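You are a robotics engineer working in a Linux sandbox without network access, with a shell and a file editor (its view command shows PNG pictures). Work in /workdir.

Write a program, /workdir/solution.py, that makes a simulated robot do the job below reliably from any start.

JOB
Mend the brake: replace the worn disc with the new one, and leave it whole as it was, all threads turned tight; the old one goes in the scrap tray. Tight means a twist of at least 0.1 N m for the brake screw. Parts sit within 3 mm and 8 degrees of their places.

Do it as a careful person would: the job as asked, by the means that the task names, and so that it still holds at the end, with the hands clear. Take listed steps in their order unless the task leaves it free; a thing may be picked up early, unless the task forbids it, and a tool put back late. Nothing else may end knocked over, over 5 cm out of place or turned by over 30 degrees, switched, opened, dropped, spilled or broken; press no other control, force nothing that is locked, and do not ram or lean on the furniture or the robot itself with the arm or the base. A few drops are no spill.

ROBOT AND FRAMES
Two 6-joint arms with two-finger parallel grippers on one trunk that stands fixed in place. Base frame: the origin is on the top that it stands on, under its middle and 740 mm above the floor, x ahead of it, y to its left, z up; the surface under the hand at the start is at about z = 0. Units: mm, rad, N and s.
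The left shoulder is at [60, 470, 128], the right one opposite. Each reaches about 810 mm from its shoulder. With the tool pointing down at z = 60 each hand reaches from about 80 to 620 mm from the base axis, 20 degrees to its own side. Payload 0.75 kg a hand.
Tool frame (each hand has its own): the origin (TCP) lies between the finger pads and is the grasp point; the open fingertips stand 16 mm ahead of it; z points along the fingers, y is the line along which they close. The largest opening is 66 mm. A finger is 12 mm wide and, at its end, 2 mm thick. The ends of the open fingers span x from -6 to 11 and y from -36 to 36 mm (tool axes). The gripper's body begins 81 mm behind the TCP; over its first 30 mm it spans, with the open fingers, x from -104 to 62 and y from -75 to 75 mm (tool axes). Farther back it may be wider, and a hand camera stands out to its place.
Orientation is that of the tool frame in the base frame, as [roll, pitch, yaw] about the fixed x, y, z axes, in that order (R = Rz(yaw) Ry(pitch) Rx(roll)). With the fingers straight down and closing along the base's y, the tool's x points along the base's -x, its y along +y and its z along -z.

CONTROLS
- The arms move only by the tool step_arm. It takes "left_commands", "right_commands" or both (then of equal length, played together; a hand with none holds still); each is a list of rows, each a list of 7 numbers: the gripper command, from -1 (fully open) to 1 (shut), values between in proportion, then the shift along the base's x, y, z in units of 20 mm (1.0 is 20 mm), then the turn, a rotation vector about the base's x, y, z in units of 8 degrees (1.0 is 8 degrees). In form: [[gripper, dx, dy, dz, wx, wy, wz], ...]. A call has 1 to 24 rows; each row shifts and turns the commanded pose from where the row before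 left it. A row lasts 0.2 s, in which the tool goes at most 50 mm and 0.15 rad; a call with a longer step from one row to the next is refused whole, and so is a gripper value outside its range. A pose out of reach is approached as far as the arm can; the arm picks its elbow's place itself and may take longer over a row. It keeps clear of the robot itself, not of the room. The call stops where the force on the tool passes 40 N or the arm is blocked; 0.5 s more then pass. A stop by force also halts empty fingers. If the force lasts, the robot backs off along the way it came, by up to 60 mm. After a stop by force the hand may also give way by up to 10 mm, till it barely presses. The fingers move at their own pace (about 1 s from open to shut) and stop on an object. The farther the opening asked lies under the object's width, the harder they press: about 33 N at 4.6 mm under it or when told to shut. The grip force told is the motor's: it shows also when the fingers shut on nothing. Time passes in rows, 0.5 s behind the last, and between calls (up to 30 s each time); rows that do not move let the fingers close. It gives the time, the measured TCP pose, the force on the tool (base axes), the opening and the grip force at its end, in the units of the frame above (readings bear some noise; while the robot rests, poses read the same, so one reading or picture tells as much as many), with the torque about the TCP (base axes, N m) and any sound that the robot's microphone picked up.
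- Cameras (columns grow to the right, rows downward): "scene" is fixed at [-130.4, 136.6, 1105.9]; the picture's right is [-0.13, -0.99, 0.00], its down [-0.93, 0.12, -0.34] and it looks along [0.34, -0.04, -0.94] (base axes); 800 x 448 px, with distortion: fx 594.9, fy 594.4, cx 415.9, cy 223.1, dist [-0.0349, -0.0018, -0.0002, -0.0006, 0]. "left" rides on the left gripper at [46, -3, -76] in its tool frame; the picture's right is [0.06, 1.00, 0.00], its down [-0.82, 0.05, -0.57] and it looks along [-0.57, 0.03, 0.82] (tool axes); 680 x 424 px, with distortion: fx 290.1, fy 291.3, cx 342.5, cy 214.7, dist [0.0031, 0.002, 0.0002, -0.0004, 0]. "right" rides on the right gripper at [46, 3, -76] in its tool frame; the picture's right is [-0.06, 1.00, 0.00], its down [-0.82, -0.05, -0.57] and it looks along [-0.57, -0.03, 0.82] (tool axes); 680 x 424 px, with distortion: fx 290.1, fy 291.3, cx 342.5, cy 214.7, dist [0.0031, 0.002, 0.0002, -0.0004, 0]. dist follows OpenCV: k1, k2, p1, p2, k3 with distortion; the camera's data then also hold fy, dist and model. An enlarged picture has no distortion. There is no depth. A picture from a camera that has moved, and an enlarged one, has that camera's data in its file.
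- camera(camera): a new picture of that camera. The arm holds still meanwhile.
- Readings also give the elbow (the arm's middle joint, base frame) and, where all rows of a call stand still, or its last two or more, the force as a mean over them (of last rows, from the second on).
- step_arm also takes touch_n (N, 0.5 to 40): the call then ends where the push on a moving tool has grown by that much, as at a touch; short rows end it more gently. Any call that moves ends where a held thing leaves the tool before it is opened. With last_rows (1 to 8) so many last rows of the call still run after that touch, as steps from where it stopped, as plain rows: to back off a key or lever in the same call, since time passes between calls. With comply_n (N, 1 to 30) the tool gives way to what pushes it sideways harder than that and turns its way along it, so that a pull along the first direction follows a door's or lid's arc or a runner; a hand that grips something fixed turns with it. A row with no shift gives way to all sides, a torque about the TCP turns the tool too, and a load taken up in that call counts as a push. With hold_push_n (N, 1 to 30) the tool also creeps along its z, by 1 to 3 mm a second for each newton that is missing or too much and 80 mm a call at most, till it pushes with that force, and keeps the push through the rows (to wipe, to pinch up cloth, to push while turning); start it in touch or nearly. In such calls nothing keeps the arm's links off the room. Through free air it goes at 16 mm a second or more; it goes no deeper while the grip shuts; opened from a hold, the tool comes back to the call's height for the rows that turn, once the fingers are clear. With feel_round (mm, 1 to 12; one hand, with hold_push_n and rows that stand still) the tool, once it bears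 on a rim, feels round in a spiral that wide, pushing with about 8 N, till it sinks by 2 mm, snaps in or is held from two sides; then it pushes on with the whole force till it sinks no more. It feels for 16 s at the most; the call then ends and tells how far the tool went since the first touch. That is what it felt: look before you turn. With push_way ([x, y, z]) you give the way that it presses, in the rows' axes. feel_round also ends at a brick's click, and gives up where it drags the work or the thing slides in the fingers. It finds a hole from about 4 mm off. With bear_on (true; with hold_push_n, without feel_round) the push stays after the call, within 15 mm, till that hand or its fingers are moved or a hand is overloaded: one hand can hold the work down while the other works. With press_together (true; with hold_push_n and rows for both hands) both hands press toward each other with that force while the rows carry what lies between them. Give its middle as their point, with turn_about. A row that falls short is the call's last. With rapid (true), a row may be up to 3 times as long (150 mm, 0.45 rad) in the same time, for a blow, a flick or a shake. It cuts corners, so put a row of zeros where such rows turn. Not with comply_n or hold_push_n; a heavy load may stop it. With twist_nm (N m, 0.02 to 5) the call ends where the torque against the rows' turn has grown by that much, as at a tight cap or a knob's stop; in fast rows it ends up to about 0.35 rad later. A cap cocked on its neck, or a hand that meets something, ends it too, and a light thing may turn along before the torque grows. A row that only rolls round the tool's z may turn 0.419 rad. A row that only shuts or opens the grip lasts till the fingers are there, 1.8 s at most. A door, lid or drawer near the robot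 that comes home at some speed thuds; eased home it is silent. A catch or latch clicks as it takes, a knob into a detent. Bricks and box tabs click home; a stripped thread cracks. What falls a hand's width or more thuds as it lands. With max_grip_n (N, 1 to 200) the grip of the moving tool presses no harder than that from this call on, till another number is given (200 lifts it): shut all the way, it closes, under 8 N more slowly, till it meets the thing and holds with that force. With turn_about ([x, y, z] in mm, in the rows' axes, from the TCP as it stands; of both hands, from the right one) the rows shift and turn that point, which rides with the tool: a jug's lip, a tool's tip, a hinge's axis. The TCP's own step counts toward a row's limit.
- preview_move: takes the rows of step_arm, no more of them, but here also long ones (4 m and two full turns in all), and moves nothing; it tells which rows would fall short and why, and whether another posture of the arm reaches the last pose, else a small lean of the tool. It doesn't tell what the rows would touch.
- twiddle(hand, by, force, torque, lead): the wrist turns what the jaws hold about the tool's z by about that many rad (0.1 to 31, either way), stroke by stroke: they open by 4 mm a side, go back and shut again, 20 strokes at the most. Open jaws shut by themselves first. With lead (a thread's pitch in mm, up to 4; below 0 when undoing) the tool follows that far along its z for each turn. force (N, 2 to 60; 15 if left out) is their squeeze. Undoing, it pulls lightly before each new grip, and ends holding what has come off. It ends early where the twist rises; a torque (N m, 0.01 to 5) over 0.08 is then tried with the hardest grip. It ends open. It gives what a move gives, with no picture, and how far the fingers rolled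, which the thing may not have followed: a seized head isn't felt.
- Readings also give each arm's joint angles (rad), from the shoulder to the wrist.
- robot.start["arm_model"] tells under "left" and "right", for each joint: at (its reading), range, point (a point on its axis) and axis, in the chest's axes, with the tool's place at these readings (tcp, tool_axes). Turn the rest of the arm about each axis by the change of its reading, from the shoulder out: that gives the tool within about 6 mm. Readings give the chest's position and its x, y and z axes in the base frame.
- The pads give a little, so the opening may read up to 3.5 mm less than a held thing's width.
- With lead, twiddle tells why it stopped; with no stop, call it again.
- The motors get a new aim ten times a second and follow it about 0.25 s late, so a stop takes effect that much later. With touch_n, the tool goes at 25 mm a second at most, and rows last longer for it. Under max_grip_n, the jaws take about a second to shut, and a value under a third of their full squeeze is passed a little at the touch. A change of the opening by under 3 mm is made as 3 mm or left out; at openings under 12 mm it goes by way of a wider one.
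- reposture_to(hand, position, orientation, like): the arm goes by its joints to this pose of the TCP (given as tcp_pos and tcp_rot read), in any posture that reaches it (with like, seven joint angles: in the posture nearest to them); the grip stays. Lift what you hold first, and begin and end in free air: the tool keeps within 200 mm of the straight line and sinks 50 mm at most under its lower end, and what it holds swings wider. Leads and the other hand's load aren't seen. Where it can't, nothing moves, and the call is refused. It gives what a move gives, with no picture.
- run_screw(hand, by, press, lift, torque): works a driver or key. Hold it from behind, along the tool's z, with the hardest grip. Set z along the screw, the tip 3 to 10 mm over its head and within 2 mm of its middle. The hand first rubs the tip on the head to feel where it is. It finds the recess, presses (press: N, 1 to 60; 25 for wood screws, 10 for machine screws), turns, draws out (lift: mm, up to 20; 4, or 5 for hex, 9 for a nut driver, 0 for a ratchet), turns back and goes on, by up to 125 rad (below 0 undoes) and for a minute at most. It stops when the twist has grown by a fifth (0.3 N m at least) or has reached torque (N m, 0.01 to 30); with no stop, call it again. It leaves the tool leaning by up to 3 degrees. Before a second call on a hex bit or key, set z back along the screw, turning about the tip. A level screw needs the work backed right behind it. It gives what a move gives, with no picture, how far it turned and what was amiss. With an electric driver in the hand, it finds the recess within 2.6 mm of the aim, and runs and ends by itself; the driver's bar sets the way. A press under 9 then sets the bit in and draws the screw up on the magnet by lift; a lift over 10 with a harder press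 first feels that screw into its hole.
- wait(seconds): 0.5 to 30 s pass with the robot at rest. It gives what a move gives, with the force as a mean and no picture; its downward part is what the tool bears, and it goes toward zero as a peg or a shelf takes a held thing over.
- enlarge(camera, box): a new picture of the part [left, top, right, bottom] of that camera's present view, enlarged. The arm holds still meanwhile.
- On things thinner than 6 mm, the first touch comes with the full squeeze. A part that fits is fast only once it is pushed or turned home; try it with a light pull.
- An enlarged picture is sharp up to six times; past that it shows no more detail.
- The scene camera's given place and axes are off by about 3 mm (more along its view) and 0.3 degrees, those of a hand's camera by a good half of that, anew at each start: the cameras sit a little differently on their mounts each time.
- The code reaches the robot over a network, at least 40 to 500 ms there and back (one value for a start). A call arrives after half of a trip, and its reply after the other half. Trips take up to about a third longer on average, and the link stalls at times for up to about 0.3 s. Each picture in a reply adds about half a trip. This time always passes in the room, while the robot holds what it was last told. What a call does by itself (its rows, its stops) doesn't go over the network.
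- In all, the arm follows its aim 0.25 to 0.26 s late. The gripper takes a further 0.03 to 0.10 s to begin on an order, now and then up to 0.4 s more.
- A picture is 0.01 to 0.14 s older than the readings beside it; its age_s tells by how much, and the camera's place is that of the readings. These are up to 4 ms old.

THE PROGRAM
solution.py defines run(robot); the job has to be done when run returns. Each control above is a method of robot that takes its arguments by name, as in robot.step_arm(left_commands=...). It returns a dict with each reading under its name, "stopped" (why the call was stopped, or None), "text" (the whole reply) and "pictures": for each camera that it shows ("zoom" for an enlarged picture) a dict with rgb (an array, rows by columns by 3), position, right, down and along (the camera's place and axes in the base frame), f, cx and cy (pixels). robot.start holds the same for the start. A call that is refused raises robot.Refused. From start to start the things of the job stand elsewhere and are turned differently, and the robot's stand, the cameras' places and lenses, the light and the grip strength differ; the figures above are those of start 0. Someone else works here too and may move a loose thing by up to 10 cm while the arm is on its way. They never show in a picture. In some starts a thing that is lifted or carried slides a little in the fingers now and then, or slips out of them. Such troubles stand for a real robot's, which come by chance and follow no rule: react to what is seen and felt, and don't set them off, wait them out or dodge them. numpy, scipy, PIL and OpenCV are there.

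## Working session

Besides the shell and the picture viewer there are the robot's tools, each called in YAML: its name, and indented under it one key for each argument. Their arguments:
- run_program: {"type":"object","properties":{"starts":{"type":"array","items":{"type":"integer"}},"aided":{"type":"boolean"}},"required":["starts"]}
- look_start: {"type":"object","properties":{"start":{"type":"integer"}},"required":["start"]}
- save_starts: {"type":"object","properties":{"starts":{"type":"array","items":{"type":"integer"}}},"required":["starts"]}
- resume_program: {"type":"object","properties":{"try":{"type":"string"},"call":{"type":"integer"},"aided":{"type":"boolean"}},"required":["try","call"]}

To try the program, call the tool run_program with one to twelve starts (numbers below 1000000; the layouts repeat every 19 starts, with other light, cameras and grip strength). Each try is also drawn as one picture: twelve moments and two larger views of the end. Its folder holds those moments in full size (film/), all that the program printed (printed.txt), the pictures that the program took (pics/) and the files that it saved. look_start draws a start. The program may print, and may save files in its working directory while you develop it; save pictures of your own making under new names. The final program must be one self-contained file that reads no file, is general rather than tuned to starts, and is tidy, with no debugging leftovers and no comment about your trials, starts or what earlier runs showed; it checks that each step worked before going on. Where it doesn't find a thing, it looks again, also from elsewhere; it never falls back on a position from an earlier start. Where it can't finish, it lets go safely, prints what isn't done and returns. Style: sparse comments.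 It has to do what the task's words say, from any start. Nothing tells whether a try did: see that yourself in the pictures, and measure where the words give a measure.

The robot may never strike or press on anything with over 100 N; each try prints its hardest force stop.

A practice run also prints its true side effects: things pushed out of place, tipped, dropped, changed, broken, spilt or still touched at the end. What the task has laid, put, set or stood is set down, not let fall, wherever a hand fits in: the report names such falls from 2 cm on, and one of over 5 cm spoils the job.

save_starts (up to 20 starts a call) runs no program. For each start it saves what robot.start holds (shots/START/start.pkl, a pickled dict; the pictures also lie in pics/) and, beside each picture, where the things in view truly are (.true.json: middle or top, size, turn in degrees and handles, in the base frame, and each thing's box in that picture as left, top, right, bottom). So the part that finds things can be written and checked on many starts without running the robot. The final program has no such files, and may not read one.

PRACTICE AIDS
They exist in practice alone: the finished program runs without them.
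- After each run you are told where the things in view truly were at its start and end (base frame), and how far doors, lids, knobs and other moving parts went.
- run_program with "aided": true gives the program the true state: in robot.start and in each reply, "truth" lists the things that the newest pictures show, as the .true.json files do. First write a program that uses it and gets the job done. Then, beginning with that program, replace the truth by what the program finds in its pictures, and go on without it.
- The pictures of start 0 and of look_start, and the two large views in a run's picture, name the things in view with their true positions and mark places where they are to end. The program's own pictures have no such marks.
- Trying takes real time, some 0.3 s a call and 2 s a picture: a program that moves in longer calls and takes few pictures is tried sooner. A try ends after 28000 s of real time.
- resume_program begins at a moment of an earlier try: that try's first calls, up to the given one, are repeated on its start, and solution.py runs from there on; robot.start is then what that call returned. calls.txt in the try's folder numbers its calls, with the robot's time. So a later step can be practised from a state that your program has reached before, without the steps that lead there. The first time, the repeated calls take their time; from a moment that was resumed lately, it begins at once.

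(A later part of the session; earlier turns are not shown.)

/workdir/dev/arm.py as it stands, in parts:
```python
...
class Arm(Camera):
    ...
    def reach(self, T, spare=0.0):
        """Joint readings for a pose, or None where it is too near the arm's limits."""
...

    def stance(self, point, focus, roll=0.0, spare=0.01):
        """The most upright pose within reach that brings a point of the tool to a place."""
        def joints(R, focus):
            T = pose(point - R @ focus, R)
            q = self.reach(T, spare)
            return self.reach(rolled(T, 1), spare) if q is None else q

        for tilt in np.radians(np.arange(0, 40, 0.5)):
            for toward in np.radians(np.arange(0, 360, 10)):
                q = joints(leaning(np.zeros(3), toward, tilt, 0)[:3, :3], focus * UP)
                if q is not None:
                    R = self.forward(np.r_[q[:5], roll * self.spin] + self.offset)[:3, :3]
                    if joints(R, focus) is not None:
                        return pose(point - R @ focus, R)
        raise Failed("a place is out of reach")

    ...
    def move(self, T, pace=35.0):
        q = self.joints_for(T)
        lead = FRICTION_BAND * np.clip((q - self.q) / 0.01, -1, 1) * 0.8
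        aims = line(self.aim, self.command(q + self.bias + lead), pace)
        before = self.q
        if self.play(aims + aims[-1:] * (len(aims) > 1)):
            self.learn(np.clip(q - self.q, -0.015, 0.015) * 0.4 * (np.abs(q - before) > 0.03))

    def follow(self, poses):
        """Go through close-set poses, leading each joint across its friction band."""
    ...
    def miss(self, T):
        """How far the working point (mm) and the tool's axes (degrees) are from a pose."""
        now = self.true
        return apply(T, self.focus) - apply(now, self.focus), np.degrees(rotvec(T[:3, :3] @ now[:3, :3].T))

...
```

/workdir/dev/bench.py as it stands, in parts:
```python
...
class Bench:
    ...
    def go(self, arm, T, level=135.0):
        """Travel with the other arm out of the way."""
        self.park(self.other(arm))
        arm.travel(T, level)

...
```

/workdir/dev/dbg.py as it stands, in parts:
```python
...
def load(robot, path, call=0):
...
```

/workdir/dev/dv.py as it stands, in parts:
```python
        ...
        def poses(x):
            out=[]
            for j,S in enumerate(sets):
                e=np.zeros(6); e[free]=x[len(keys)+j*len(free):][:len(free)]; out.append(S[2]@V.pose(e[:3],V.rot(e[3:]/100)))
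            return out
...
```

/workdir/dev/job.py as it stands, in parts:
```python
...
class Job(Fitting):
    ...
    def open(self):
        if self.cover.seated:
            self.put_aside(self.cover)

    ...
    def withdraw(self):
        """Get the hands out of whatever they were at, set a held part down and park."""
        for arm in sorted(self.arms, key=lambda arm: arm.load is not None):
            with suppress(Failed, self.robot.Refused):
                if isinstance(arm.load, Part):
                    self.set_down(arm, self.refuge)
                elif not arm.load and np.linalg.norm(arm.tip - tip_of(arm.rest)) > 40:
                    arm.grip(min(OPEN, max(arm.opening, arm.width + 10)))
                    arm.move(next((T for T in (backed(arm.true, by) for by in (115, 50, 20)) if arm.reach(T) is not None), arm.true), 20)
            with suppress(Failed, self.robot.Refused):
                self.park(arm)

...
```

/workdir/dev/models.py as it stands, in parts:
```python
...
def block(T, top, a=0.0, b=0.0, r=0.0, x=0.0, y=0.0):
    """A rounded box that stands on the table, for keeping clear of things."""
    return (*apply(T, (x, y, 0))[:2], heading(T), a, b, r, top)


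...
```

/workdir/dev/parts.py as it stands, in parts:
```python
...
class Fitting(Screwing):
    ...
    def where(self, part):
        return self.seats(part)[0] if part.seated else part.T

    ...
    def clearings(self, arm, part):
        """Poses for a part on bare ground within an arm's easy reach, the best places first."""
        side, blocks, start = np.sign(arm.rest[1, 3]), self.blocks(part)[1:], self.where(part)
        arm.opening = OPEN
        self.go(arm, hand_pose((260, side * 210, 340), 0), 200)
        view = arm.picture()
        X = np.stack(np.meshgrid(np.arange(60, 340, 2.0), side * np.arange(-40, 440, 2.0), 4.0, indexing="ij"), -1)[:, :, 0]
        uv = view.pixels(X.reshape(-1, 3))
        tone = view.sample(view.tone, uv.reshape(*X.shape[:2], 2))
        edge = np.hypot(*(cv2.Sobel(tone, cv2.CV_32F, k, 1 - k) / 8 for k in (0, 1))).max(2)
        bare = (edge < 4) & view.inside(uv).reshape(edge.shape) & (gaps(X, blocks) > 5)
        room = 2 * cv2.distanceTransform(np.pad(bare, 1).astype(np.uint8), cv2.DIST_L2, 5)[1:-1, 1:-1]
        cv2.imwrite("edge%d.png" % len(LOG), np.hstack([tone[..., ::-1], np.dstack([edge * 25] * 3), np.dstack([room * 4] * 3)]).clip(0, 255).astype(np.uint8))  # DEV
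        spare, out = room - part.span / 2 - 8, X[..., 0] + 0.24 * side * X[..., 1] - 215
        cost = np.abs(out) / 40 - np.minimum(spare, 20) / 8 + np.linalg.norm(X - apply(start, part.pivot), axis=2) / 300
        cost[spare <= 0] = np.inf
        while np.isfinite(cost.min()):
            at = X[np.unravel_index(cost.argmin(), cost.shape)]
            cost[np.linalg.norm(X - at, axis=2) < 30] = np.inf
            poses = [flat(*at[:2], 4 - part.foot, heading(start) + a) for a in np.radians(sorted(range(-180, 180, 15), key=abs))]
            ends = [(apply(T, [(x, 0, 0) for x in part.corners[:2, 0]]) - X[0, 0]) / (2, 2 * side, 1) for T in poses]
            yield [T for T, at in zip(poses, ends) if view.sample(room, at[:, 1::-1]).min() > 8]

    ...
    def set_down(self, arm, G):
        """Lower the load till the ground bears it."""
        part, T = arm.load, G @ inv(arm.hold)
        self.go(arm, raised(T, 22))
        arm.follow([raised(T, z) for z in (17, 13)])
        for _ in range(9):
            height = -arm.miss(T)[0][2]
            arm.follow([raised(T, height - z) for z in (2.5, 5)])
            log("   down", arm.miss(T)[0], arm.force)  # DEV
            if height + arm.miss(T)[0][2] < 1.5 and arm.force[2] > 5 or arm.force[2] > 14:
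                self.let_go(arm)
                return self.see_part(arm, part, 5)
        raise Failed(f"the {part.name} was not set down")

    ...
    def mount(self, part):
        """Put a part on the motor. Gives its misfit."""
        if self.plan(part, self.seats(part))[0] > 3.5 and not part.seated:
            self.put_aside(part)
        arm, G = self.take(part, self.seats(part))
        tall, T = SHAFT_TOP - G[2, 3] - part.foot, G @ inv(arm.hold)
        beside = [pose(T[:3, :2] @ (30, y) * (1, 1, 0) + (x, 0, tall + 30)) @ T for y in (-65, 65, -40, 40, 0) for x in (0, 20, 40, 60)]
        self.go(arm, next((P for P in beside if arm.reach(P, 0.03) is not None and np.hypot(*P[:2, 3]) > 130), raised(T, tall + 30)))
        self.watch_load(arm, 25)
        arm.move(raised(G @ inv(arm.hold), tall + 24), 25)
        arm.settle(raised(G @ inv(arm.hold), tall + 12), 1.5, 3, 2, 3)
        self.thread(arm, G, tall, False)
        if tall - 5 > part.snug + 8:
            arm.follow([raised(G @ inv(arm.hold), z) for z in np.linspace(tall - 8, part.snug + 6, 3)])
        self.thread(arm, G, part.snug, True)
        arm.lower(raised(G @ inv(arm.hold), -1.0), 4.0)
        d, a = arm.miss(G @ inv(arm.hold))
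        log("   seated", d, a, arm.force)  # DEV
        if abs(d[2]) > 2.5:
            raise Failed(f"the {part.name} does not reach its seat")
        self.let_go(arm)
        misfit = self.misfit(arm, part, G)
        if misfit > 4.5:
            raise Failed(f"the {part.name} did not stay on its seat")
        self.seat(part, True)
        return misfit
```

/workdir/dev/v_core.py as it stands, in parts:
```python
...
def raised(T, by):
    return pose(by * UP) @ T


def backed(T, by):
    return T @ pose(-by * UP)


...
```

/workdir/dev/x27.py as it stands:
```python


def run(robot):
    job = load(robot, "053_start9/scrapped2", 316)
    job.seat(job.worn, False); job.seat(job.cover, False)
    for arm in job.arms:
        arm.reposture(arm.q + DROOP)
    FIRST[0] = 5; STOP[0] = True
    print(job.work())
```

```bash
cd /workdir; for k in 2 6 12 10 17; do echo "#### $k"; V=1 python dev/mock.py 0 $k 2>&1 | grep -E "^plan|TROUBLE|pick|   down" | cut -c1-200 | head -24; done; python - <<'E'
import pickle,numpy as np
L=pickle.load(open('/workdir/dev/layouts.pkl','rb'))
for k in range(19):
    print(k,[(n[:6],np.round(L[k][n]['centre'][:2]).tolist(),round(L[k][n]['yaw'])) for n in ('joint motor','scrap tray','new disc','cross screwdriver') if n in L[k]])
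E
```

```text
#### 2
pick left [0. 0.] 35.0 10.0
plan new disc 0.51 left lean 20 cam [-0.93  0.16  0.34] [ 77. 192.  13.]
plan cover 0.00 right lean 0 cam [ 0.57 -0.82  0.  ] [189. -62.  88.]
plan cover 0.00 right lean 0 cam [ 0.57 -0.82  0.  ] [ 138. -264.    8.]
plan cover 0.00 right lean 0 cam [ 0.57 -0.82  0.  ] [ 138. -264.    8.]
   down [ 0.61 -0.54 -9.45] [0. 0. 0.]
   down [ 1.06  0.73 -4.57] [0. 0. 0.]
   down [ 0.43 -0.96 -0.4 ] [0. 0. 0.]
   down [-0.34 -2.69  0.02] [0.   0.   7.19]
plan worn disc inf
TROUBLE putting the worn disc in the scrap tray the worn disc is out of reach 390.0
plan worn disc inf
TROUBLE putting the worn disc in the scrap tray the worn disc is out of reach 401.0
plan worn disc inf
TROUBLE putting the worn disc in the scrap tray the worn disc is out of reach 401.0
plan worn disc inf
TROUBLE putting the worn disc in the scrap tray the worn disc is out of reach 401.0
#### 6
pick right [  0. -16.] 33.621813220915 9.790762032520268
plan new disc 0.00 right lean 0 cam [1.   0.05 0.  ] [ 227. -175.   13.]
plan cover 0.75 left lean 16 cam [ 0.8  -0.54  0.28] [230.  48.  88.]
plan cover 0.57 left lean 16 cam [ 0.8  -0.54  0.28] [170. 216.   8.]
plan cover 0.57 left lean 16 cam [ 0.8  -0.54  0.28] [170. 216.   8.]
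   down [ 0.42  0.5  -9.11] [0. 0. 0.]
   down [ 0.58 -0.07 -4.36] [0. 0. 0.]
   down [-0.07  1.09 -0.45] [0. 0. 0.]
   down [-0.4   2.66 -0.09] [0.   0.   7.44]
plan worn disc inf
TROUBLE putting the worn disc in the scrap tray the worn disc is out of reach 364.8
plan worn disc inf
TROUBLE putting the worn disc in the scrap tray the worn disc is out of reach 377.4
plan worn disc inf
TROUBLE putting the worn disc in the scrap tray the worn disc is out of reach 377.4
plan worn disc inf
TROUBLE putting the worn disc in the scrap tray the worn disc is out of reach 377.4
#### 12
pick right [  0. -12.] 33.9604415459112 10.0
plan new disc 1.42 right lean 32 cam [ 0.85 -0.03  0.53] [ 290. -132.   13.]
plan cover 0.06 left lean 0 cam [ 0.6 -0.8  0. ] [189.  84.  88.]
plan cover 0.06 left lean 0 cam [ 0.6 -0.8  0. ] [178. 240.   8.]
plan cover 0.06 left lean 0 cam [ 0.6 -0.8  0. ] [178. 240.   8.]
   down [-0.01  0.38 -8.52] [0. 0. 0.]
   down [-0.4   1.09 -4.59] [0. 0. 0.]
   down [-0.37  1.07 -0.15] [0. 0. 0.]
   down [-1.42  3.06 -0.06] [0.  0.  7.1]
plan worn disc inf
TROUBLE putting the worn disc in the scrap tray the worn disc is out of reach 376.2
plan worn disc inf
TROUBLE putting the worn disc in the scrap tray the worn disc is out of reach 388.4
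plan worn disc inf
TROUBLE putting the worn disc in the scrap tray the worn disc is out of reach 388.4
plan worn disc inf
TROUBLE putting the worn disc in the scrap tray the worn disc is out of reach 388.4
#### 10
pick left [0. 0.] 35.0 10.0
plan new disc inf
plan cover 0.73 left lean 24 cam [-0.34 -0.85  0.41] [130.  51.  88.]
plan cover 1.23 left lean 20 cam [-0.55 -0.76  0.34] [232.  12.   8.]
plan cover 1.23 left lean 20 cam [-0.55 -0.76  0.34] [232.  12.   8.]
   down [ -0.28   0.54 -11.78] [0. 0. 0.]
   down [-0.48  1.14 -8.48] [0. 0. 0.]
   down [-0.54  0.86 -5.68] [0. 0. 0.]
   down [-0.46  0.55 -2.43] [0. 0. 0.]
   down [-0.5   0.63  0.01] [0.  0.  1.2]
   down [-0.72  1.31  0.04] [0.   0.   5.95]
plan worn disc 0.33 left lean 16 cam [-0.91 -0.3   0.28] [ 88. 235.   8.]
   down [ 0.46  0.7  -8.4 ] [0. 0. 0.]
   down [ 0.77 -0.03 -3.87] [0. 0. 0.]
   down [-0.12  2.21 -0.23] [0. 0. 0.]
   down [-0.45  2.23 -0.06] [ 0.    0.   10.36]
plan new disc 2.65 right lean 36 cam [-0.48  0.65  0.59] [130.  51.  80.]
plan new disc 2.65 right lean 36 cam [-0.48  0.65  0.59] [130.  51.  80.]
plan cover 1.25 left lean 20 cam [0.1  0.94 0.33] [130.  51.  88.]
plan cover 1.25 left lean 20 cam [0.1  0.94 0.33] [130.  51.  88.]
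TROUBLE putting the cover back a place is out of reach 500.8
plan cover 1.25 left lean 20 cam [0.1  0.94 0.33] [130.  51.  88.]
plan cover 1.25 left lean 20 cam [0.1  0.94 0.33] [130.  51.  88.]
TROUBLE putting the cover back a place is out of reach 500.8
#### 17
pick left [0. 0.] 35.0 10.0
plan new disc 5.18 left lean 52 cam [ 0.57  0.24 -0.79] [12. 89.  9.]
plan new disc 5.18 left lean 52 cam [ 0.57  0.24 -0.79] [12. 89.  9.]
plan new disc 5.24 left lean 48 cam [ 0.62  0.26 -0.74] [198.  70.   8.]
plan new disc 5.24 left lean 48 cam [ 0.62  0.26 -0.74] [198.  70.   8.]
   down [ 1.    1.29 -9.56] [0. 0. 0.]
   down [-0.8   1.09 -6.  ] [0. 0. 0.]
   down [-0.7   1.68 -3.4 ] [0. 0. 0.]
   down [-0.31  1.13 -0.02] [0.   0.   1.96]
   down [-0.73  1.51 -0.08] [0.   0.   8.99]
plan cover 0.18 right lean 0 cam [-0.42  0.91  0.  ] [179. -75.  88.]
plan cover 1.67 right lean 0 cam [-0.42  0.91  0.  ] [268. -12.   8.]
plan cover 1.67 right lean 0 cam [-0.42  0.91  0.  ] [268. -12.   8.]
   down [  0.95  -1.11 -14.75] [0. 0. 0.]
   down [  0.62  -1.85 -14.18] [0. 0. 0.]
   down [  1.06  -0.87 -12.56] [0. 0. 0.]
   down [  0.8   -1.45 -11.27] [0. 0. 0.]
   down [ 0.55 -1.36 -9.54] [0. 0. 0.]
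   down [ 0.26 -2.   -8.21] [0. 0. 0.]
   down [ 0.26 -1.7  -6.88] [0. 0. 0.]
   down [-0.19 -1.8  -5.98] [0. 0. 0.]
   down [ 0.11 -1.15 -3.66] [0. 0. 0.]
TROUBLE taking the cover off the cover was not set down 456.3
   down [ -0.08  -1.27 -14.39] [0. 0. 0.]
0 [('joint ', [146.0, -77.0], -109), ('scrap ', [114.0, -255.0], -97), ('new di', [15.0, 154.0], -54), ('cross ', [205.0, 261.0], -78)]
1 [('joint ', [253.0, -59.0], -100), ('scrap ', [133.0, -247.0], -110), ('new di', [9.0, 98.0], -153), ('cross ', [205.0, 253.0], -78)]
2 [('joint ', [189.0, -62.0], -55), ('scrap ', [137.0, -269.0], -99), ('new di', [77.0, 192.0], -90), ('cross ', [231.0, 270.0], -74)]
3 [('joint ', [163.0, 96.0], 98), ('scrap ', [113.0, 279.0], 111), ('new di', [177.0, -72.0], -47)]
4 [('joint ', [125.0, 18.0], -95), ('scrap ', [12.0, -242.0], -110), ('new di', [-32.0, 234.0], 162), ('cross ', [103.0, 225.0], -102)]
5 [('joint ', [165.0, -39.0], -108), ('scrap ', [48.0, -288.0], -90), ('new di', [17.0, 151.0], -48), ('cross ', [153.0, 212.0], -82)]
6 [('joint ', [230.0, 48.0], 139), ('scrap ', [172.0, 226.0], 83), ('new di', [227.0, -175.0], -97), ('cross ', [88.0, -208.0], 69)]
7 [('joint ', [144.0, 2.0], -140), ('scrap ', [61.0, -293.0], -82), ('new di', [39.0, 188.0], 161), ('cross ', [181.0, 246.0], -81)]
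8 [('joint ', [151.0, -54.0], -131), ('scrap ', [71.0, -281.0], -80), ('new di', [25.0, 151.0], 39), ('cross ', [203.0, 186.0], -89)]
9 [('joint ', [171.0, -14.0], -129), ('scrap ', [132.0, -247.0], -94), ('new di', [82.0, 196.0], 149), ('cross ', [224.0, 246.0], -85)]
10 [('joint ', [130.0, 51.0], 68), ('scrap ', [88.0, 235.0], 85), ('new di', [60.0, -206.0], 176)]
11 [('joint ', [240.0, -23.0], -45), ('scrap ', [112.0, -242.0], -67), ('new di', [97.0, 243.0], 160), ('cross ', [232.0, 262.0], -81)]
12 [('joint ', [189.0, 84.0], 120), ('scrap ', [178.0, 250.0], 93), ('new di', [290.0, -132.0], -2), ('cross ', [90.0, -238.0], 93)]
13 [('joint ', [144.0, -50.0], -112), ('scrap ', [114.0, -243.0], -78), ('new di', [92.0, 244.0], 177), ('cross ', [217.0, 234.0], -93)]
14 [('joint ', [143.0, 27.0], 100), ('scrap ', [141.0, 290.0], 113), ('new di', [267.0, -206.0], 119)]
15 [('joint ', [173.0, 19.0], 127), ('scrap ', [138.0, 289.0], 91), ('new di', [290.0, -154.0], -27), ('cross ', [20.0, -239.0], 85)]
16 [('joint ', [153.0, -14.0], -76), ('scrap ', [120.0, -267.0], -111), ('new di', [14.0, 98.0], 151), ('cross ', [217.0, 240.0], -82)]
17 [('joint ', [179.0, -75.0], -58), ('scrap ', [122.0, -278.0], -94), ('new di', [12.0, 89.0], -27), ('cross ', [223.0, 231.0], -88)]
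18 [('joint ', [112.0, 29.0], -92), ('scrap ', [120.0, -241.0], -92), ('new di', [265.0, 15.0], -145), ('cross ', [213.0, 262.0], -81)]
```

```bash
cd /workdir; python dev/mock.py 0 10 > /dev/null 2>&1; grep -A14 TROUBLE /tmp/log.txt | head -30; grep -n "plan" /tmp/log.txt
```

```text
TROUBLE putting the cover back a place is out of reach 500.8
Traceback (most recent call last):
  File "/workdir/solution.py", line 1731, in work
    step()
    ~~~~^^
  File "/workdir/solution.py", line 1690, in close
    misfit = np.inf if self.cover.seated else self.mount(self.cover)
                                              ~~~~~~~~~~^^^^^^^^^^^^
  File "/workdir/solution.py", line 1622, in mount
    arm, G = self.take(part, self.seats(part))
             ~~~~~~~~~^^^^^^^^^^^^^^^^^^^^^^^^
  File "/workdir/solution.py", line 1494, in take
    self.go(arm, backed(before @ H, 60))
    ~~~~~~~^^^^^^^^^^^^^^^^^^^^^^^^^^^^^
  File "/workdir/solution.py", line 1034, in go
--
TROUBLE putting the cover back a place is out of reach 500.8
Traceback (most recent call last):
  File "/workdir/solution.py", line 1731, in work
    step()
    ~~~~^^
  File "/workdir/solution.py", line 1690, in close
    misfit = np.inf if self.cover.seated else self.mount(self.cover)
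                                              ~~~~~~~~~~^^^^^^^^^^^^
  File "/workdir/solution.py", line 1622, in mount
    arm, G = self.take(part, self.seats(part))
             ~~~~~~~~~^^^^^^^^^^^^^^^^^^^^^^^^
  File "/workdir/solution.py", line 1494, in take
    self.go(arm, backed(before @ H, 60))
    ~~~~~~~^^^^^^^^^^^^^^^^^^^^^^^^^^^^^
130:plan new disc inf
139:plan cover 0.73 left lean 24 cam [-0.34 -0.85  0.41] [130.  51.  88.]
140:plan cover 1.23 left lean 20 cam [-0.55 -0.76  0.34] [232.  12.   8.]
141:plan cover 1.23 left lean 20 cam [-0.55 -0.76  0.34] [232.  12.   8.]
155:plan worn disc 0.33 left lean 16 cam [-0.91 -0.3   0.28] [ 88. 235.   8.]
169:plan new disc 2.65 right lean 36 cam [-0.48  0.65  0.59] [130.  51.  80.]
170:plan new disc 2.65 right lean 36 cam [-0.48  0.65  0.59] [130.  51.  80.]
208:plan cover 1.25 left lean 20 cam [0.1  0.94 0.33] [130.  51.  88.]
209:plan cover 1.25 left lean 20 cam [0.1  0.94 0.33] [130.  51.  88.]
233:plan cover 1.25 left lean 20 cam [0.1  0.94 0.33] [130.  51.  88.]
234:plan cover 1.25 left lean 20 cam [0.1  0.94 0.33] [130.  51.  88.]
258:plan cover 1.25 left lean 20 cam [0.1  0.94 0.33] [130.  51.  88.]
259:plan cover 1.25 left lean 20 cam [0.1  0.94 0.33] [130.  51.  88.]
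283:plan cover 1.25 left lean 20 cam [0.1  0.94 0.33] [130.  51.  88.]
284:plan cover 1.25 left lean 20 cam [0.1  0.94 0.33] [130.  51.  88.]
```

```bash
cd /workdir/dev; python - <<'E'
import re
def sub(f,a,b):
    s=open(f).read(); assert s.count(a)==1,(f,a,s.count(a)); open(f,'w').write(s.replace(a,b))
sub('arm.py','''    def stance(self, point,''','''    def first(self, poses, spare=0.0):
        """The first of some poses that is within reach, else the last."""
        return next((T for T in poses if self.reach(T, spare) is not None), poses[-1])

    def stance(self, point,''')
sub('parts.py','''            self.go(arm, backed(before @ H, 60))''','''            self.go(arm, arm.first([raised(backed(before @ H, 60 - up), up) for up in (0, 30, 60)], 0.02))''')
sub('parts.py','''side, blocks, start = np.sign(arm.rest[1, 3]), self.blocks(part)[1:], self.where(part)''','''side, start = np.sign(arm.rest[1, 3]), self.where(part)
        blocks = self.blocks(part)[1:] + [block(self.tray.T, 30, 65, 55)]''')
sub('parts.py','''        arm.follow([raised(T, z) for z in (17, 13)])
        for _ in range(9):
            height = -arm.miss(T)[0][2]
            arm.follow([raised(T, height - z) for z in (2.5, 5)])
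''','''        arm.follow([raised(T, z) for z in (17, 13)])
        aim = np.inf
        for _ in range(9):
            height = -arm.miss(T)[0][2]
            aim = min(aim - 2.5, height - 5)
            arm.follow([raised(T, aim + z) for z in (2.5, 0)])
''')
sub('parts.py','''        self.go(arm, next((P for P in beside if arm.reach(P, 0.03) is not None and np.hypot(*P[:2, 3]) > 130), raised(T, tall + 30)))''','''        self.go(arm, arm.first([P for P in beside if np.hypot(*P[:2, 3]) > 130] + [raised(T, tall + 30)], 0.03))''')
sub('job.py','''arm.move(next((T for T in (backed(arm.true, by) for by in (115, 50, 20)) if arm.reach(T) is not None), arm.true), 20)''','''arm.move(arm.first([backed(arm.true, by) for by in (115, 50, 20, 0)]), 20)''')
E
cd ..; ./mk.sh "" bench.py screws.py parts.py job.py; (python dev/mock.py 0 2 6 12 > /tmp/m1.txt 2>&1 &  python dev/mock.py 0 10 17 > /tmp/m2.txt 2>&1; wait); cat /tmp/m1.txt /tmp/m2.txt | grep -v '!!' | cut -c1-220 | head -120; ./mk.sh "" bench.py screws.py parts.py job.py x27.py
```

```text
The brake is mended.
== layout 2 sim 886 s, 539 calls, cpu 6 s {1: np.float64(0.0), -1: np.float64(0.0)} []
The brake is mended.
== layout 6 sim 904 s, 533 calls, cpu 6 s {1: np.float64(0.0), -1: np.float64(0.0)} []
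tightening the screws: the bit does not stay on a screw
The brake is mended.
== layout 12 sim 1080 s, 635 calls, cpu 7 s {1: np.float64(0.0), -1: np.float64(0.0)} []
putting the cover back: a place is out of reach
putting the cover back: a place is out of reach
putting the cover back: a place is out of reach
putting the cover back: a place is out of reach
Not done: putting the cover back; tightening the screws; putting the driver back
== layout 10 sim 502 s, 296 calls, cpu 7 s {1: np.float64(4.0), -1: np.float64(4.0)} []
The brake is mended.
== layout 17 sim 940 s, 565 calls, cpu 9 s {1: np.float64(0.0), -1: np.float64(0.0)} []
```

resume_program:
  try: "053_start9"
  call: 316
  aided: true

```text
start 9: the program crashed; ended at 834 s after 216 calls; force stops 0; side effects: br driver is still touched; picture: runs/061_start9/film.png
truly, at the start (base frame, mm): joint motor middle [171.0, -14.0, 52.0], turned -129.0 degrees; new disc middle [82.0, 196.0, 13.0], turned 149.0 degrees; pressure plate middle [171.0, -14.0, 88.0], turned -129.0 degrees; green magnet housing middle [171.0, -14.0, 102.0], turned -129.0 degrees; brake screw middle [192.0, 13.0, 96.0], turned -129.0 degrees; brake screw middle [149.0, -40.0, 96.0], turned -129.0 degrees; worn disc middle [171.0, -14.0, 80.0], turned -129.0 degrees; scrap tray top [132.0, -247.0, 4.0], turned -94.0 degrees; brake leaflet middle [446.0, -2.0, 133.0], turned -82.0 degrees; scrap tray middle [132.0, -247.0, 15.0], turned -94.0 degrees; cross screwdriver middle [224.0, 246.0, 24.0], turned -85.0 degrees; repair board middle [145.0, 239.0, 9.0], turned -85.0 degrees
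truly, at the end (base frame, mm): joint motor middle [171.0, -14.0, 52.0], turned -129.0 degrees; new disc middle [171.0, -13.0, 80.0], turned -129.0 degrees; pressure plate middle [171.0, -13.0, 88.0], turned -130.0 degrees; green magnet housing middle [171.0, -14.0, 102.0], turned -130.0 degrees; brake screw middle [192.0, 13.0, 99.0], turned -89.0 degrees; brake screw middle [149.0, -40.0, 100.0], turned 149.0 degrees; worn disc middle [130.0, -241.0, 8.0], turned -94.0 degrees; scrap tray top [129.0, -242.0, 4.0], turned -93.0 degrees; cross screwdriver middle [191.0, 20.0, 227.0], turned 148.0 degrees; brake leaflet middle [446.0, -2.0, 133.0], turned -82.0 degrees; repair board middle [145.0, 239.0, 9.0], turned -85.0 degrees; scrap tray middle [129.0, -242.0, 15.0], turned -93.0 degrees
saved step6 at 357 t 614.8
saved step7 at 404 t 673.1
   !! 768.3 stopped in row 7 (right hand): the torque grew by the amount asked; the commanded pose is now the measured one []
tightening the screws: the bit does not stay on a screw
Traceback (most recent call last):
  File "solution.py", line 1792, in run
    print(job.work())
          ~~~~~~~~^^
  File "solution.py", line 1738, in work
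    step()
    ~~~~^^
  File "solution.py", line 1707, in fasten
    self.turn(1, THREAD, 1, 3)
    ~~~~~~~~~^^^^^^^^^^^^^^^^^
  File "solution.py", line 1357, in turn
    raise Failed("the bit does not stay on a screw")
<run_path>.Failed: the bit does not stay on a screw
```

```bash
cd /workdir; cat runs/061_start9/log.txt | cut -c1-330
```

```text
plan new disc 0.33 left lean 16 cam [-0.94  0.19  0.28] [170.77 -13.77  80.  ]
plan new disc 0.33 left lean 16 cam [-0.94  0.19  0.28] [170.77 -13.77  80.  ]
  fit new disc 1.00 133 [ 85.38 200.15  10.81] [-0.44  5.26 -0.22] [-1.28 -0.24 -0.62]
  fit new disc 1.00 233 [ 84.98 200.25  11.48] [-0.4   0.1   0.67] [0.53 0.05 0.01]
take new disc [-0.14 -0.17  1.03] [-0.62 -0.24  0.15] [-0.4  1.1  1.7] 576.7
   gripped 44.8 [-0.34 -0.06  0.93] [-0.62 -0.24  0.15] [0.53 0.54 3.57]
   lifted [  0.24  -2.38 -10.84] [-0.33  0.14 -0.35] [ 0.3 -0.2 -4.3]
  fit new disc 1.00 236 [ 83.6  202.67  51.08] [-0.39  0.38  0.53] [-0.44 -0.63  0.02]
  fit new disc 1.00 185 [220.49 -61.48 135.76] [0.06 0.1  0.04] [-0.21 -0.39  0.05]
  fit motor 0.85 219 [169.01 -14.14  90.13] [-1.76 -0.36  0.13] [-0.81 -0.41  0.15]
  fit new disc 1.00 210 [170.92 -13.29 120.2 ] [ 0.    0.02 -0.13] [ 0.92 -0.04  0.53]
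  fit motor 0.87 353 [171.93 -13.42  89.83] [ 1.16  0.36 -0.17] [ 0.36 -0.06  0.04]
  fit new disc 1.00 204 [170.61 -13.78 111.14] [0.01 0.01 0.03] [0.17 0.41 0.32]
  fit motor 0.89 394 [170.28 -13.85  89.77] [-0.49 -0.08 -0.23] [ 0.17 -0.04 -0.12]
hover [ -0.29  -0.07 -31.38] [ 0.76  0.07 -0.55] 593.8 [ -0.56 -17.42  -7.1    3.39  -4.05  -0.68]
       lower [-0.36  0.13 -1.81] [-1.1  1.8  1.4]
       lower [-0.53 -0.11  3.5 ] [-0.3  1.5  0.9]
  fit new disc 1.00 198 [171.31 -13.7  101.01] [-0.01 -0.02  0.  ] [ 0.1   0.17 -0.63]
  fit motor 0.88 403 [171.09 -13.55  90.23] [0.33 0.23 0.23] [0.02 0.01 0.04]
   sunk [ -0.18   0.15 -20.78] [-0.09 -0.46 -0.04] [-0.3  1.5  0.9]
  fit new disc 1.00 192 [172.39 -14.62  95.16] [ 0.03 -0.    0.05] [-0.27  0.05 -0.05]
  fit motor 0.91 437 [170.53 -13.97  89.82] [-0.24 -0.19 -0.18] [ 0.02  0.02 -0.07]
  fit new disc 1.00 190 [171.11 -13.66  90.01] [-0.    0.01 -0.01] [ 0.2   0.11 -0.26]
  fit motor 0.90 441 [170.64 -13.56  90.03] [-0.12  0.22  0.03] [ 0.05  0.01 -0.09]
hover [-0.43  0.11 -9.98] [ 0.02 -0.44  0.16] 600.6 [ -0.44 -18.2   -7.26   3.7   -4.    -1.74]
       lower [-0.29 -0.27  2.05] [-0.4  1.4  2.3]
  fit new disc 1.00 185 [171.08 -13.57  82.38] [-0.02 -0.02 -0.06] [ 0.11 -0.25  0.03]
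  fit motor 0.89 443 [170.91 -13.7   90.02] [0.14 0.07 0.02] [-0.   -0.03  0.03]
   sunk [-0.13 -0.19 -2.36] [-0.91 -0.62  0.16] [-0.4  1.4  2.3]
       lower [-0.03  0.19 -1.06] [0.1 1.5 7.2]
       lower [ 0.01  0.24 -1.01] [-1.   6.5  5.7]
       lower [ 0.03  0.25 -1.02] [-0.4  3.3 12.5]
   seated [ 0.03  0.25 -0.02] [-1.13 -0.89  0.13] [-0.4  3.3 12.5]
  fit motor 0.83 521 [171.25 -15.42  90.02] [ 0.48 -1.65  0.02] [-0.12  0.12  0.19]
  fit new disc 1.00 124 [171.05 -13.45  79.67] [ 0.28  0.32 -0.33] [-0.29  0.35  1.48]
  fit motor 0.82 514 [170.77 -13.77  90.  ] [-0.  0. -0.] [-0.  0.  0.]
  fit new disc 1.00 124 [171.05 -13.45  79.66] [ 0.28  0.32 -0.34] [-0.29  0.35  1.48]
  fit motor 0.83 517 [170.77 -13.77  90.  ] [0. 0. 0.] [ 0. -0.  0.]
   left [ 0.43 -0.01 -0.34] [-0.29  0.35  1.48] [('joint', [171.0, -14.0, 52.0], -129.0, 0), ('new d', [171.0, -13.0, 80.0], -129.0, 0), ('press', [153.0, 230.0, 13.0], -129.0, 0), ('green', [153.0, 230.0, 27.0], -130.0, 0), ('brake', [175.0, 256.0, 21.0], 128.0, 0), ('brake', [131.0, 204.0, 21.0], 147.0, 0)]
saved step6 at 357 t 614.8
plan cover 0.68 left lean 12 cam [-0.53 -0.82  0.22] [170.77 -13.77  88.  ]
plan cover 0.68 left lean 12 cam [-0.53 -0.82  0.22] [170.77 -13.77  88.  ]
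  fit cover 0.88 161 [154.22 232.58  10.41] [0.42 1.03 0.73] [ 0.31 -0.92 -0.09]
  fit cover 0.94 224 [154.03 232.99  11.36] [-0.19  0.41  0.94] [ 0.04  0.07 -0.19]
take cover [-0.55  0.17  0.23] [-0.89 -0.28  0.29] [0.4 2.  0.8] 628.5
   gripped 49.6 [-0.45  0.17  0.42] [-0.87 -0.36  0.18] [-1.25  2.38  3.01]
   lifted [  1.47  -2.53 -10.3 ] [-0.29 -0.23  0.08] [-0.1 -0.5 -8.4]
  fit cover 0.97 236 [154.34 233.59  52.43] [ 0.38 -0.33  0.47] [-0.01 -0.02 -0.06]
  fit cover 0.97 236 [209.82 -73.36 137.99] [-0.    0.07 -0.09] [0.09 0.08 0.03]
  fit motor 0.89 144 [170.12 -14.45  90.87] [-0.65 -0.68  0.87] [-0.61 -0.1  -0.12]
  fit cover 0.95 287 [170.05 -14.14 120.69] [0.   0.03 0.01] [ 0.02 -0.04 -0.01]
  fit motor 0.63 109 [170.87 -11.99  90.03] [0.11 1.79 0.03] [ 0.08 -0.02  0.09]
  fit motor 0.81 135 [171.12 -12.47  88.66] [ 0.36  1.3  -1.34] [ 0.7  -0.02  0.04]
  fit cover 0.95 287 [170.17 -14.41 110.78] [ 0.    0.01 -0.  ] [-0. -0. -0.]
  fit motor 0.85 187 [170.68 -14.02  90.02] [-0.09 -0.25  0.02] [-0.04  0.01  0.06]
hover [ -0.08   0.13 -22.54] [ 0.58  0.77 -0.11] 648.6 [  0.19 -28.93 -10.61   2.16   0.07   0.52]
       lower [-0.28 -0.27 -3.18] [-0.7 -0.1 -1.5]
       lower [-0.06  0.21 -1.08] [-0.2  0.3 -1.4]
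       lower [-0.32 -0.74  2.01] [-0.4  1.9 -2.1]
  fit cover 0.95 286 [171.05 -13.06 102.49] [-0.   -0.01  0.01] [-0.01  0.01 -0.01]
  fit motor 0.86 194 [170.84 -13.56  90.11] [0.07 0.22 0.11] [0.   0.   0.02]
   sunk [ -0.25  -0.52 -14.38] [-0.35  0.58 -0.08] [-0.4  1.9 -2.1]
  fit cover 0.95 286 [170.98 -13.27 102.37] [ 0.    0.01 -0.01] [ 0.01 -0.02  0.  ]
  fit motor 0.85 193 [170.77 -13.78  90.11] [ 0.01 -0.01  0.11] [-0.    0.01  0.  ]
  fit cover 0.95 288 [170.8  -14.33  98.91] [-0.01  0.01 -0.02] [ 0.03  0.02 -0.  ]
  fit motor 0.83 187 [170.87 -14.52  90.15] [ 0.1  -0.75  0.15] [-0.03 -0.01 -0.03]
hover [-0.02 -0.15 -9.9 ] [ 0.15  0.64 -0.47] 658.2 [ -0.1  -29.67 -11.39   3.64   0.16  -1.21]
       lower [ 0.31 -0.11 -2.88] [-0.2  3.   1. ]
       lower [ 0.27 -1.16  2.65] [-2.1  4.7 -2.9]
  fit cover 0.95 278 [170.3  -12.9   89.73] [-0.17 -0.22 -0.11] [ 0.02  2.63 -1.03]
  fit motor 0.86 209 [170.34 -12.39  89.84] [-0.42  1.39 -0.16] [ 0.09 -0.03 -0.06]
   sunk [ 0.13  0.6  -1.9 ] [ 1.2  -1.27  0.58] [-2.1  4.7 -2.9]
       lower [ 0.23  1.41 -1.81] [-1.   4.4  1.2]
       lower [ 0.24  1.4  -1.7 ] [-1.3  5.8  0.8]
       lower [ 0.14  1.39 -1.69] [-1.5  2.1  3.5]
   seated [ 0.14  1.39 -0.69] [ 1.13 -1.3   0.42] [-1.5  2.1  3.5]
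  fit motor 0.84 416 [171.14 -15.71  90.67] [ 0.37 -1.94  0.67] [-0.19  0.06  0.12]
  fit cover 0.96 260 [170.87 -13.57  88.74] [0.1  0.2  0.74] [ 0.14 -0.14 -1.09]
  fit motor 0.84 427 [170.79 -13.75  89.99] [ 0.02  0.02 -0.01] [ 0.    0.01 -0.  ]
  fit cover 0.97 262 [170.85 -13.6   88.75] [0.08 0.18 0.75] [ 0.15 -0.15 -1.06]
  fit motor 0.84 424 [170.77 -13.77  90.  ] [ 0.01  0.01 -0.  ] [0.   0.01 0.  ]
   left [0.19 0.05 0.75] [ 0.15 -0.15 -1.06] [('joint', [171.0, -14.0, 52.0], -129.0, 0), ('new d', [171.0, -13.0, 80.0], -129.0, 0), ('press', [171.0, -13.0, 88.0], -130.0, 0), ('green', [171.0, -14.0, 102.0], -130.0, 0), ('brake', [192.0, 13.0, 100.0], 128.0, 0), ('brake', [149.0, -40.0, 100.0], 149.0, 0)]
saved step7 at 404 t 673.1
pick left [0. 0.] 35.0 10.0
  driver 0.96 106 1 [-117.13    0.64   76.04   -2.65    0.89   74.21] roll 6 w 65.9 683.7
  driver 0.97 130 1 [-115.93   -0.33   37.64   -1.48   -0.89   40.92] roll 5 w 35.0 685.5
  gripping [-0.43  0.04  0.84] [-0.93 -0.64  0.24] [-0.1  0.   1.8]
  driver 0.94 134 1 [-115.44   -1.12    4.51   -1.     -0.19    8.07] roll -1 w 25.8 696.0
  driver 0.94 133 1 [-115.49   -1.11    4.62   -1.04   -0.16    8.1 ] roll 1 w 25.8 705.9
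  driver 1.00 67 7 [-32.44  -8.46 253.25 -26.52  -7.12 138.91] roll -4 w 49.7 715.5
  driver 0.95 81 7 [  6.12   0.43 218.22   5.34  -0.31 103.73] roll 0 w 49.7 718.6
  driver 0.73 150 49 [  4.95   0.25 163.98   4.71  -0.96  49.48] roll 4 w 41.7 722.6
  driver 0.70 175 49 [  4.18  -1.94 132.6    4.31  -2.03  18.1 ] roll -2 w 41.7 730.9
  taking [0.07 0.57 0.42] [ 0.01 -0.08 -0.11] roll -10
  driver 1.00 73 5 [  4.45   0.13 131.49   4.25  -0.26  16.99] roll 1 w 22.5 738.9
    held [  4.44   0.14 131.49   4.25  -0.25  16.99] roll -12
  driver 0.98 186 3 [  4.95   0.37 131.9    4.17  -0.19  17.4 ] roll -0 w 22.5 753.3
    held [  4.96   0.37 131.9    4.17  -0.19  17.4 ] roll -12
  fit motor 0.85 412 [165.98 -19.31  92.2 ] [-4.79 -5.54  2.2 ] [-0.41  2.15 -0.18]
  driver 0.97 146 1 [  6.25   0.48 132.97   3.87  -0.19  18.5 ] roll -0 w 22.5 755.5
    held [  6.31   0.48 132.62   4.    -0.16  18.14] roll -11
  fit motor 0.88 579 [171.35 -13.8   90.22] [ 0.58 -0.03  0.22] [ 0.04 -0.05  0.05]
      truth ([192.0, 13.0, 100.0], 128.0, 0)
hover tip [0.37 0.42 7.18] lean 1.2 755.5 [  0.27 -21.1   -9.69   4.67  -4.8   -0.54]
   touch [0.16 3.15 1.84] [-1.5 -7.9  4.1]
  driver 0.97 146 1 [  6.28   0.81 133.25   3.77  -0.14  18.78] roll 1 w 22.5 759.4
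    held [  6.31   0.86 132.62   3.99  -0.13  18.15] roll -12
  fit motor 0.89 572 [170.68 -14.06  90.05] [-0.09 -0.29  0.05] [-0.09 -0.   -0.  ]
      truth ([192.0, 13.0, 100.0], 128.0, 0)
hover tip [-1.22 -0.32  6.84] lean 1.0 764.5 [  0.39 -28.59   0.38   1.43  -4.02  -2.22]
   touch [-2.27 -1.4   2.32] [0.1 0.  9.9]
TURNED tip [ 2.04 -0.68  1.77] F [-0.4 -4.5 -3. ] tw 0.07 q6 -1.78 w 22.5 True True 768.3
  driver 0.95 141 1 [  2.21  -0.37 132.92   3.3   -0.31  18.42] roll -0 w 22.5 770.9
    held [  2.08  -0.36 132.62   3.39  -0.3   18.13] roll -12
  fit motor 0.88 698 [169.91 -15.63  90.24] [-0.86 -1.85  0.24] [-0.1   0.25 -0.2 ]
      truth ([192.0, 13.0, 100.0], 61.0, 0)
       unsettled [ 0.09 -1.71 -5.84] [-0.5  -1.01 -0.23]
hover tip [-0.09  1.71 13.84] lean 1.4 777.0 [  1.95 -31.22   9.05 -11.42 -15.36   2.3 ]
   touch [-3.87  3.51  2.05] [0.1 0.8 1.7]
  driver 0.95 142 1 [  2.28  -0.17 133.16   3.2   -0.29  18.67] roll -0 w 22.5 780.3
    held [  2.33  -0.15 132.62   3.39  -0.27  18.13] roll -12
  fit motor 0.90 597 [171.34 -10.82  90.11] [0.57 2.95 0.11] [ 0.14 -0.08  0.24]
      truth ([192.0, 13.0, 100.0], 61.0, 0)
hover tip [ 0.47  1.31 10.18] lean 1.6 785.4 [  2.94 -28.75  17.67 -24.73 -27.22   8.02]
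   touch [ 1.9   1.53 -1.15] [-2.8 -8.4 -3.8]
TURNED tip [ 3.95 -2.01 -2.19] F [-3.3 -2.5 13.5] tw -0.16 q6 -0.31 w 22.7 True False 792.2
  driver 0.97 148 1 [  2.06   2.69 132.02   3.33   0.02  17.55] roll -3 w 22.7 795.6
    held [  2.06   2.69 132.02   3.33   0.02  17.55] roll -9
  fit motor 0.91 554 [170.8  -13.86  89.99] [ 0.03 -0.08 -0.01] [-0.02 -0.05 -0.29]
      truth ([192.0, 13.0, 99.0], -89.0, 0)
       unsettled [ -1.75  -4.14 -10.38] [-1.71  0.05 -0.03]
hover tip [ 1.75  4.14 18.38] lean 2.5 801.9 [  4.46 -31.76  17.65 -24.86 -27.4    7.91]
   touch [2.72 5.3  1.19] [ -2.7 -11.7  -4.3]
  driver 0.97 144 1 [  1.35   2.14 131.36   3.49  -0.    16.9 ] roll -1 w 22.5 805.3
    held [  1.68   2.18 131.37   3.51   0.02  16.9 ] roll -8
  fit motor 0.90 520 [171.48 -14.14  90.07] [ 0.72 -0.36  0.07] [-0.01 -0.04  0.42]
      truth ([192.0, 13.0, 99.0], -89.0, 0)
       unsettled [-0.78 -2.04 -4.22] [ 0.19 -0.56 -0.04]
hover tip [ 0.78  2.04 12.22] lean 0.5 811.3 [  4.46 -30.    17.71 -24.71 -27.09   7.8 ]
   touch [1.48 3.77 1.33] [-2.2 -8.6 -0.5]
  driver 0.97 146 1 [  1.64   2.02 132.05   3.29  -0.02  17.58] roll 1 w 22.5 814.9
    held [  1.63   2.01 132.05   3.29  -0.02  17.58] roll -9
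  fit motor 0.89 543 [170.76 -13.24  90.26] [-0.01  0.53  0.26] [-0.05 -0.05  0.02]
      truth ([192.0, 13.0, 99.0], -89.0, 0)
       unsettled [-1.84 -1.97 -6.91] [ 0.04 -0.65 -0.24]
hover tip [ 1.84  1.97 14.91] lean 0.7 821.1 [  4.9  -33.4   17.71 -24.52 -27.12   7.64]
   touch [2.4  4.98 3.42] [-1.  -2.4 -0.3]
  driver 0.97 147 1 [  1.44   1.76 131.87   3.34  -0.06  17.4 ] roll 0 w 22.5 824.7
    held [  1.44   1.76 131.87   3.34  -0.06  17.4 ] roll -9
  fit motor 0.91 556 [170.95 -12.32  89.55] [ 0.19  1.46 -0.45] [ 0.03  0.   -0.01]
      truth ([192.0, 13.0, 99.0], -89.0, 0)
       unsettled [-0.97 -1.85 -4.7 ] [-0.44 -0.73 -0.09]
hover tip [ 0.97  1.85 12.7 ] lean 1.2 830.8 [  5.01 -31.47  17.69 -24.22 -27.09   7.52]
   touch [1.71 4.86 1.37] [-0.2  2.4  4.9]
TROUBLE tightening the screws the bit does not stay on a screw 834.4
Traceback (most recent call last):
  File "solution.py", line 1738, in work
    step()
    ~~~~^^
  File "solution.py", line 1707, in fasten
    self.turn(1, THREAD, 1, 3)
    ~~~~~~~~~^^^^^^^^^^^^^^^^^
  File "solution.py", line 1357, in turn
    raise Failed("the bit does not stay on a screw")
<run_path>.Failed: the bit does not stay on a screw
```

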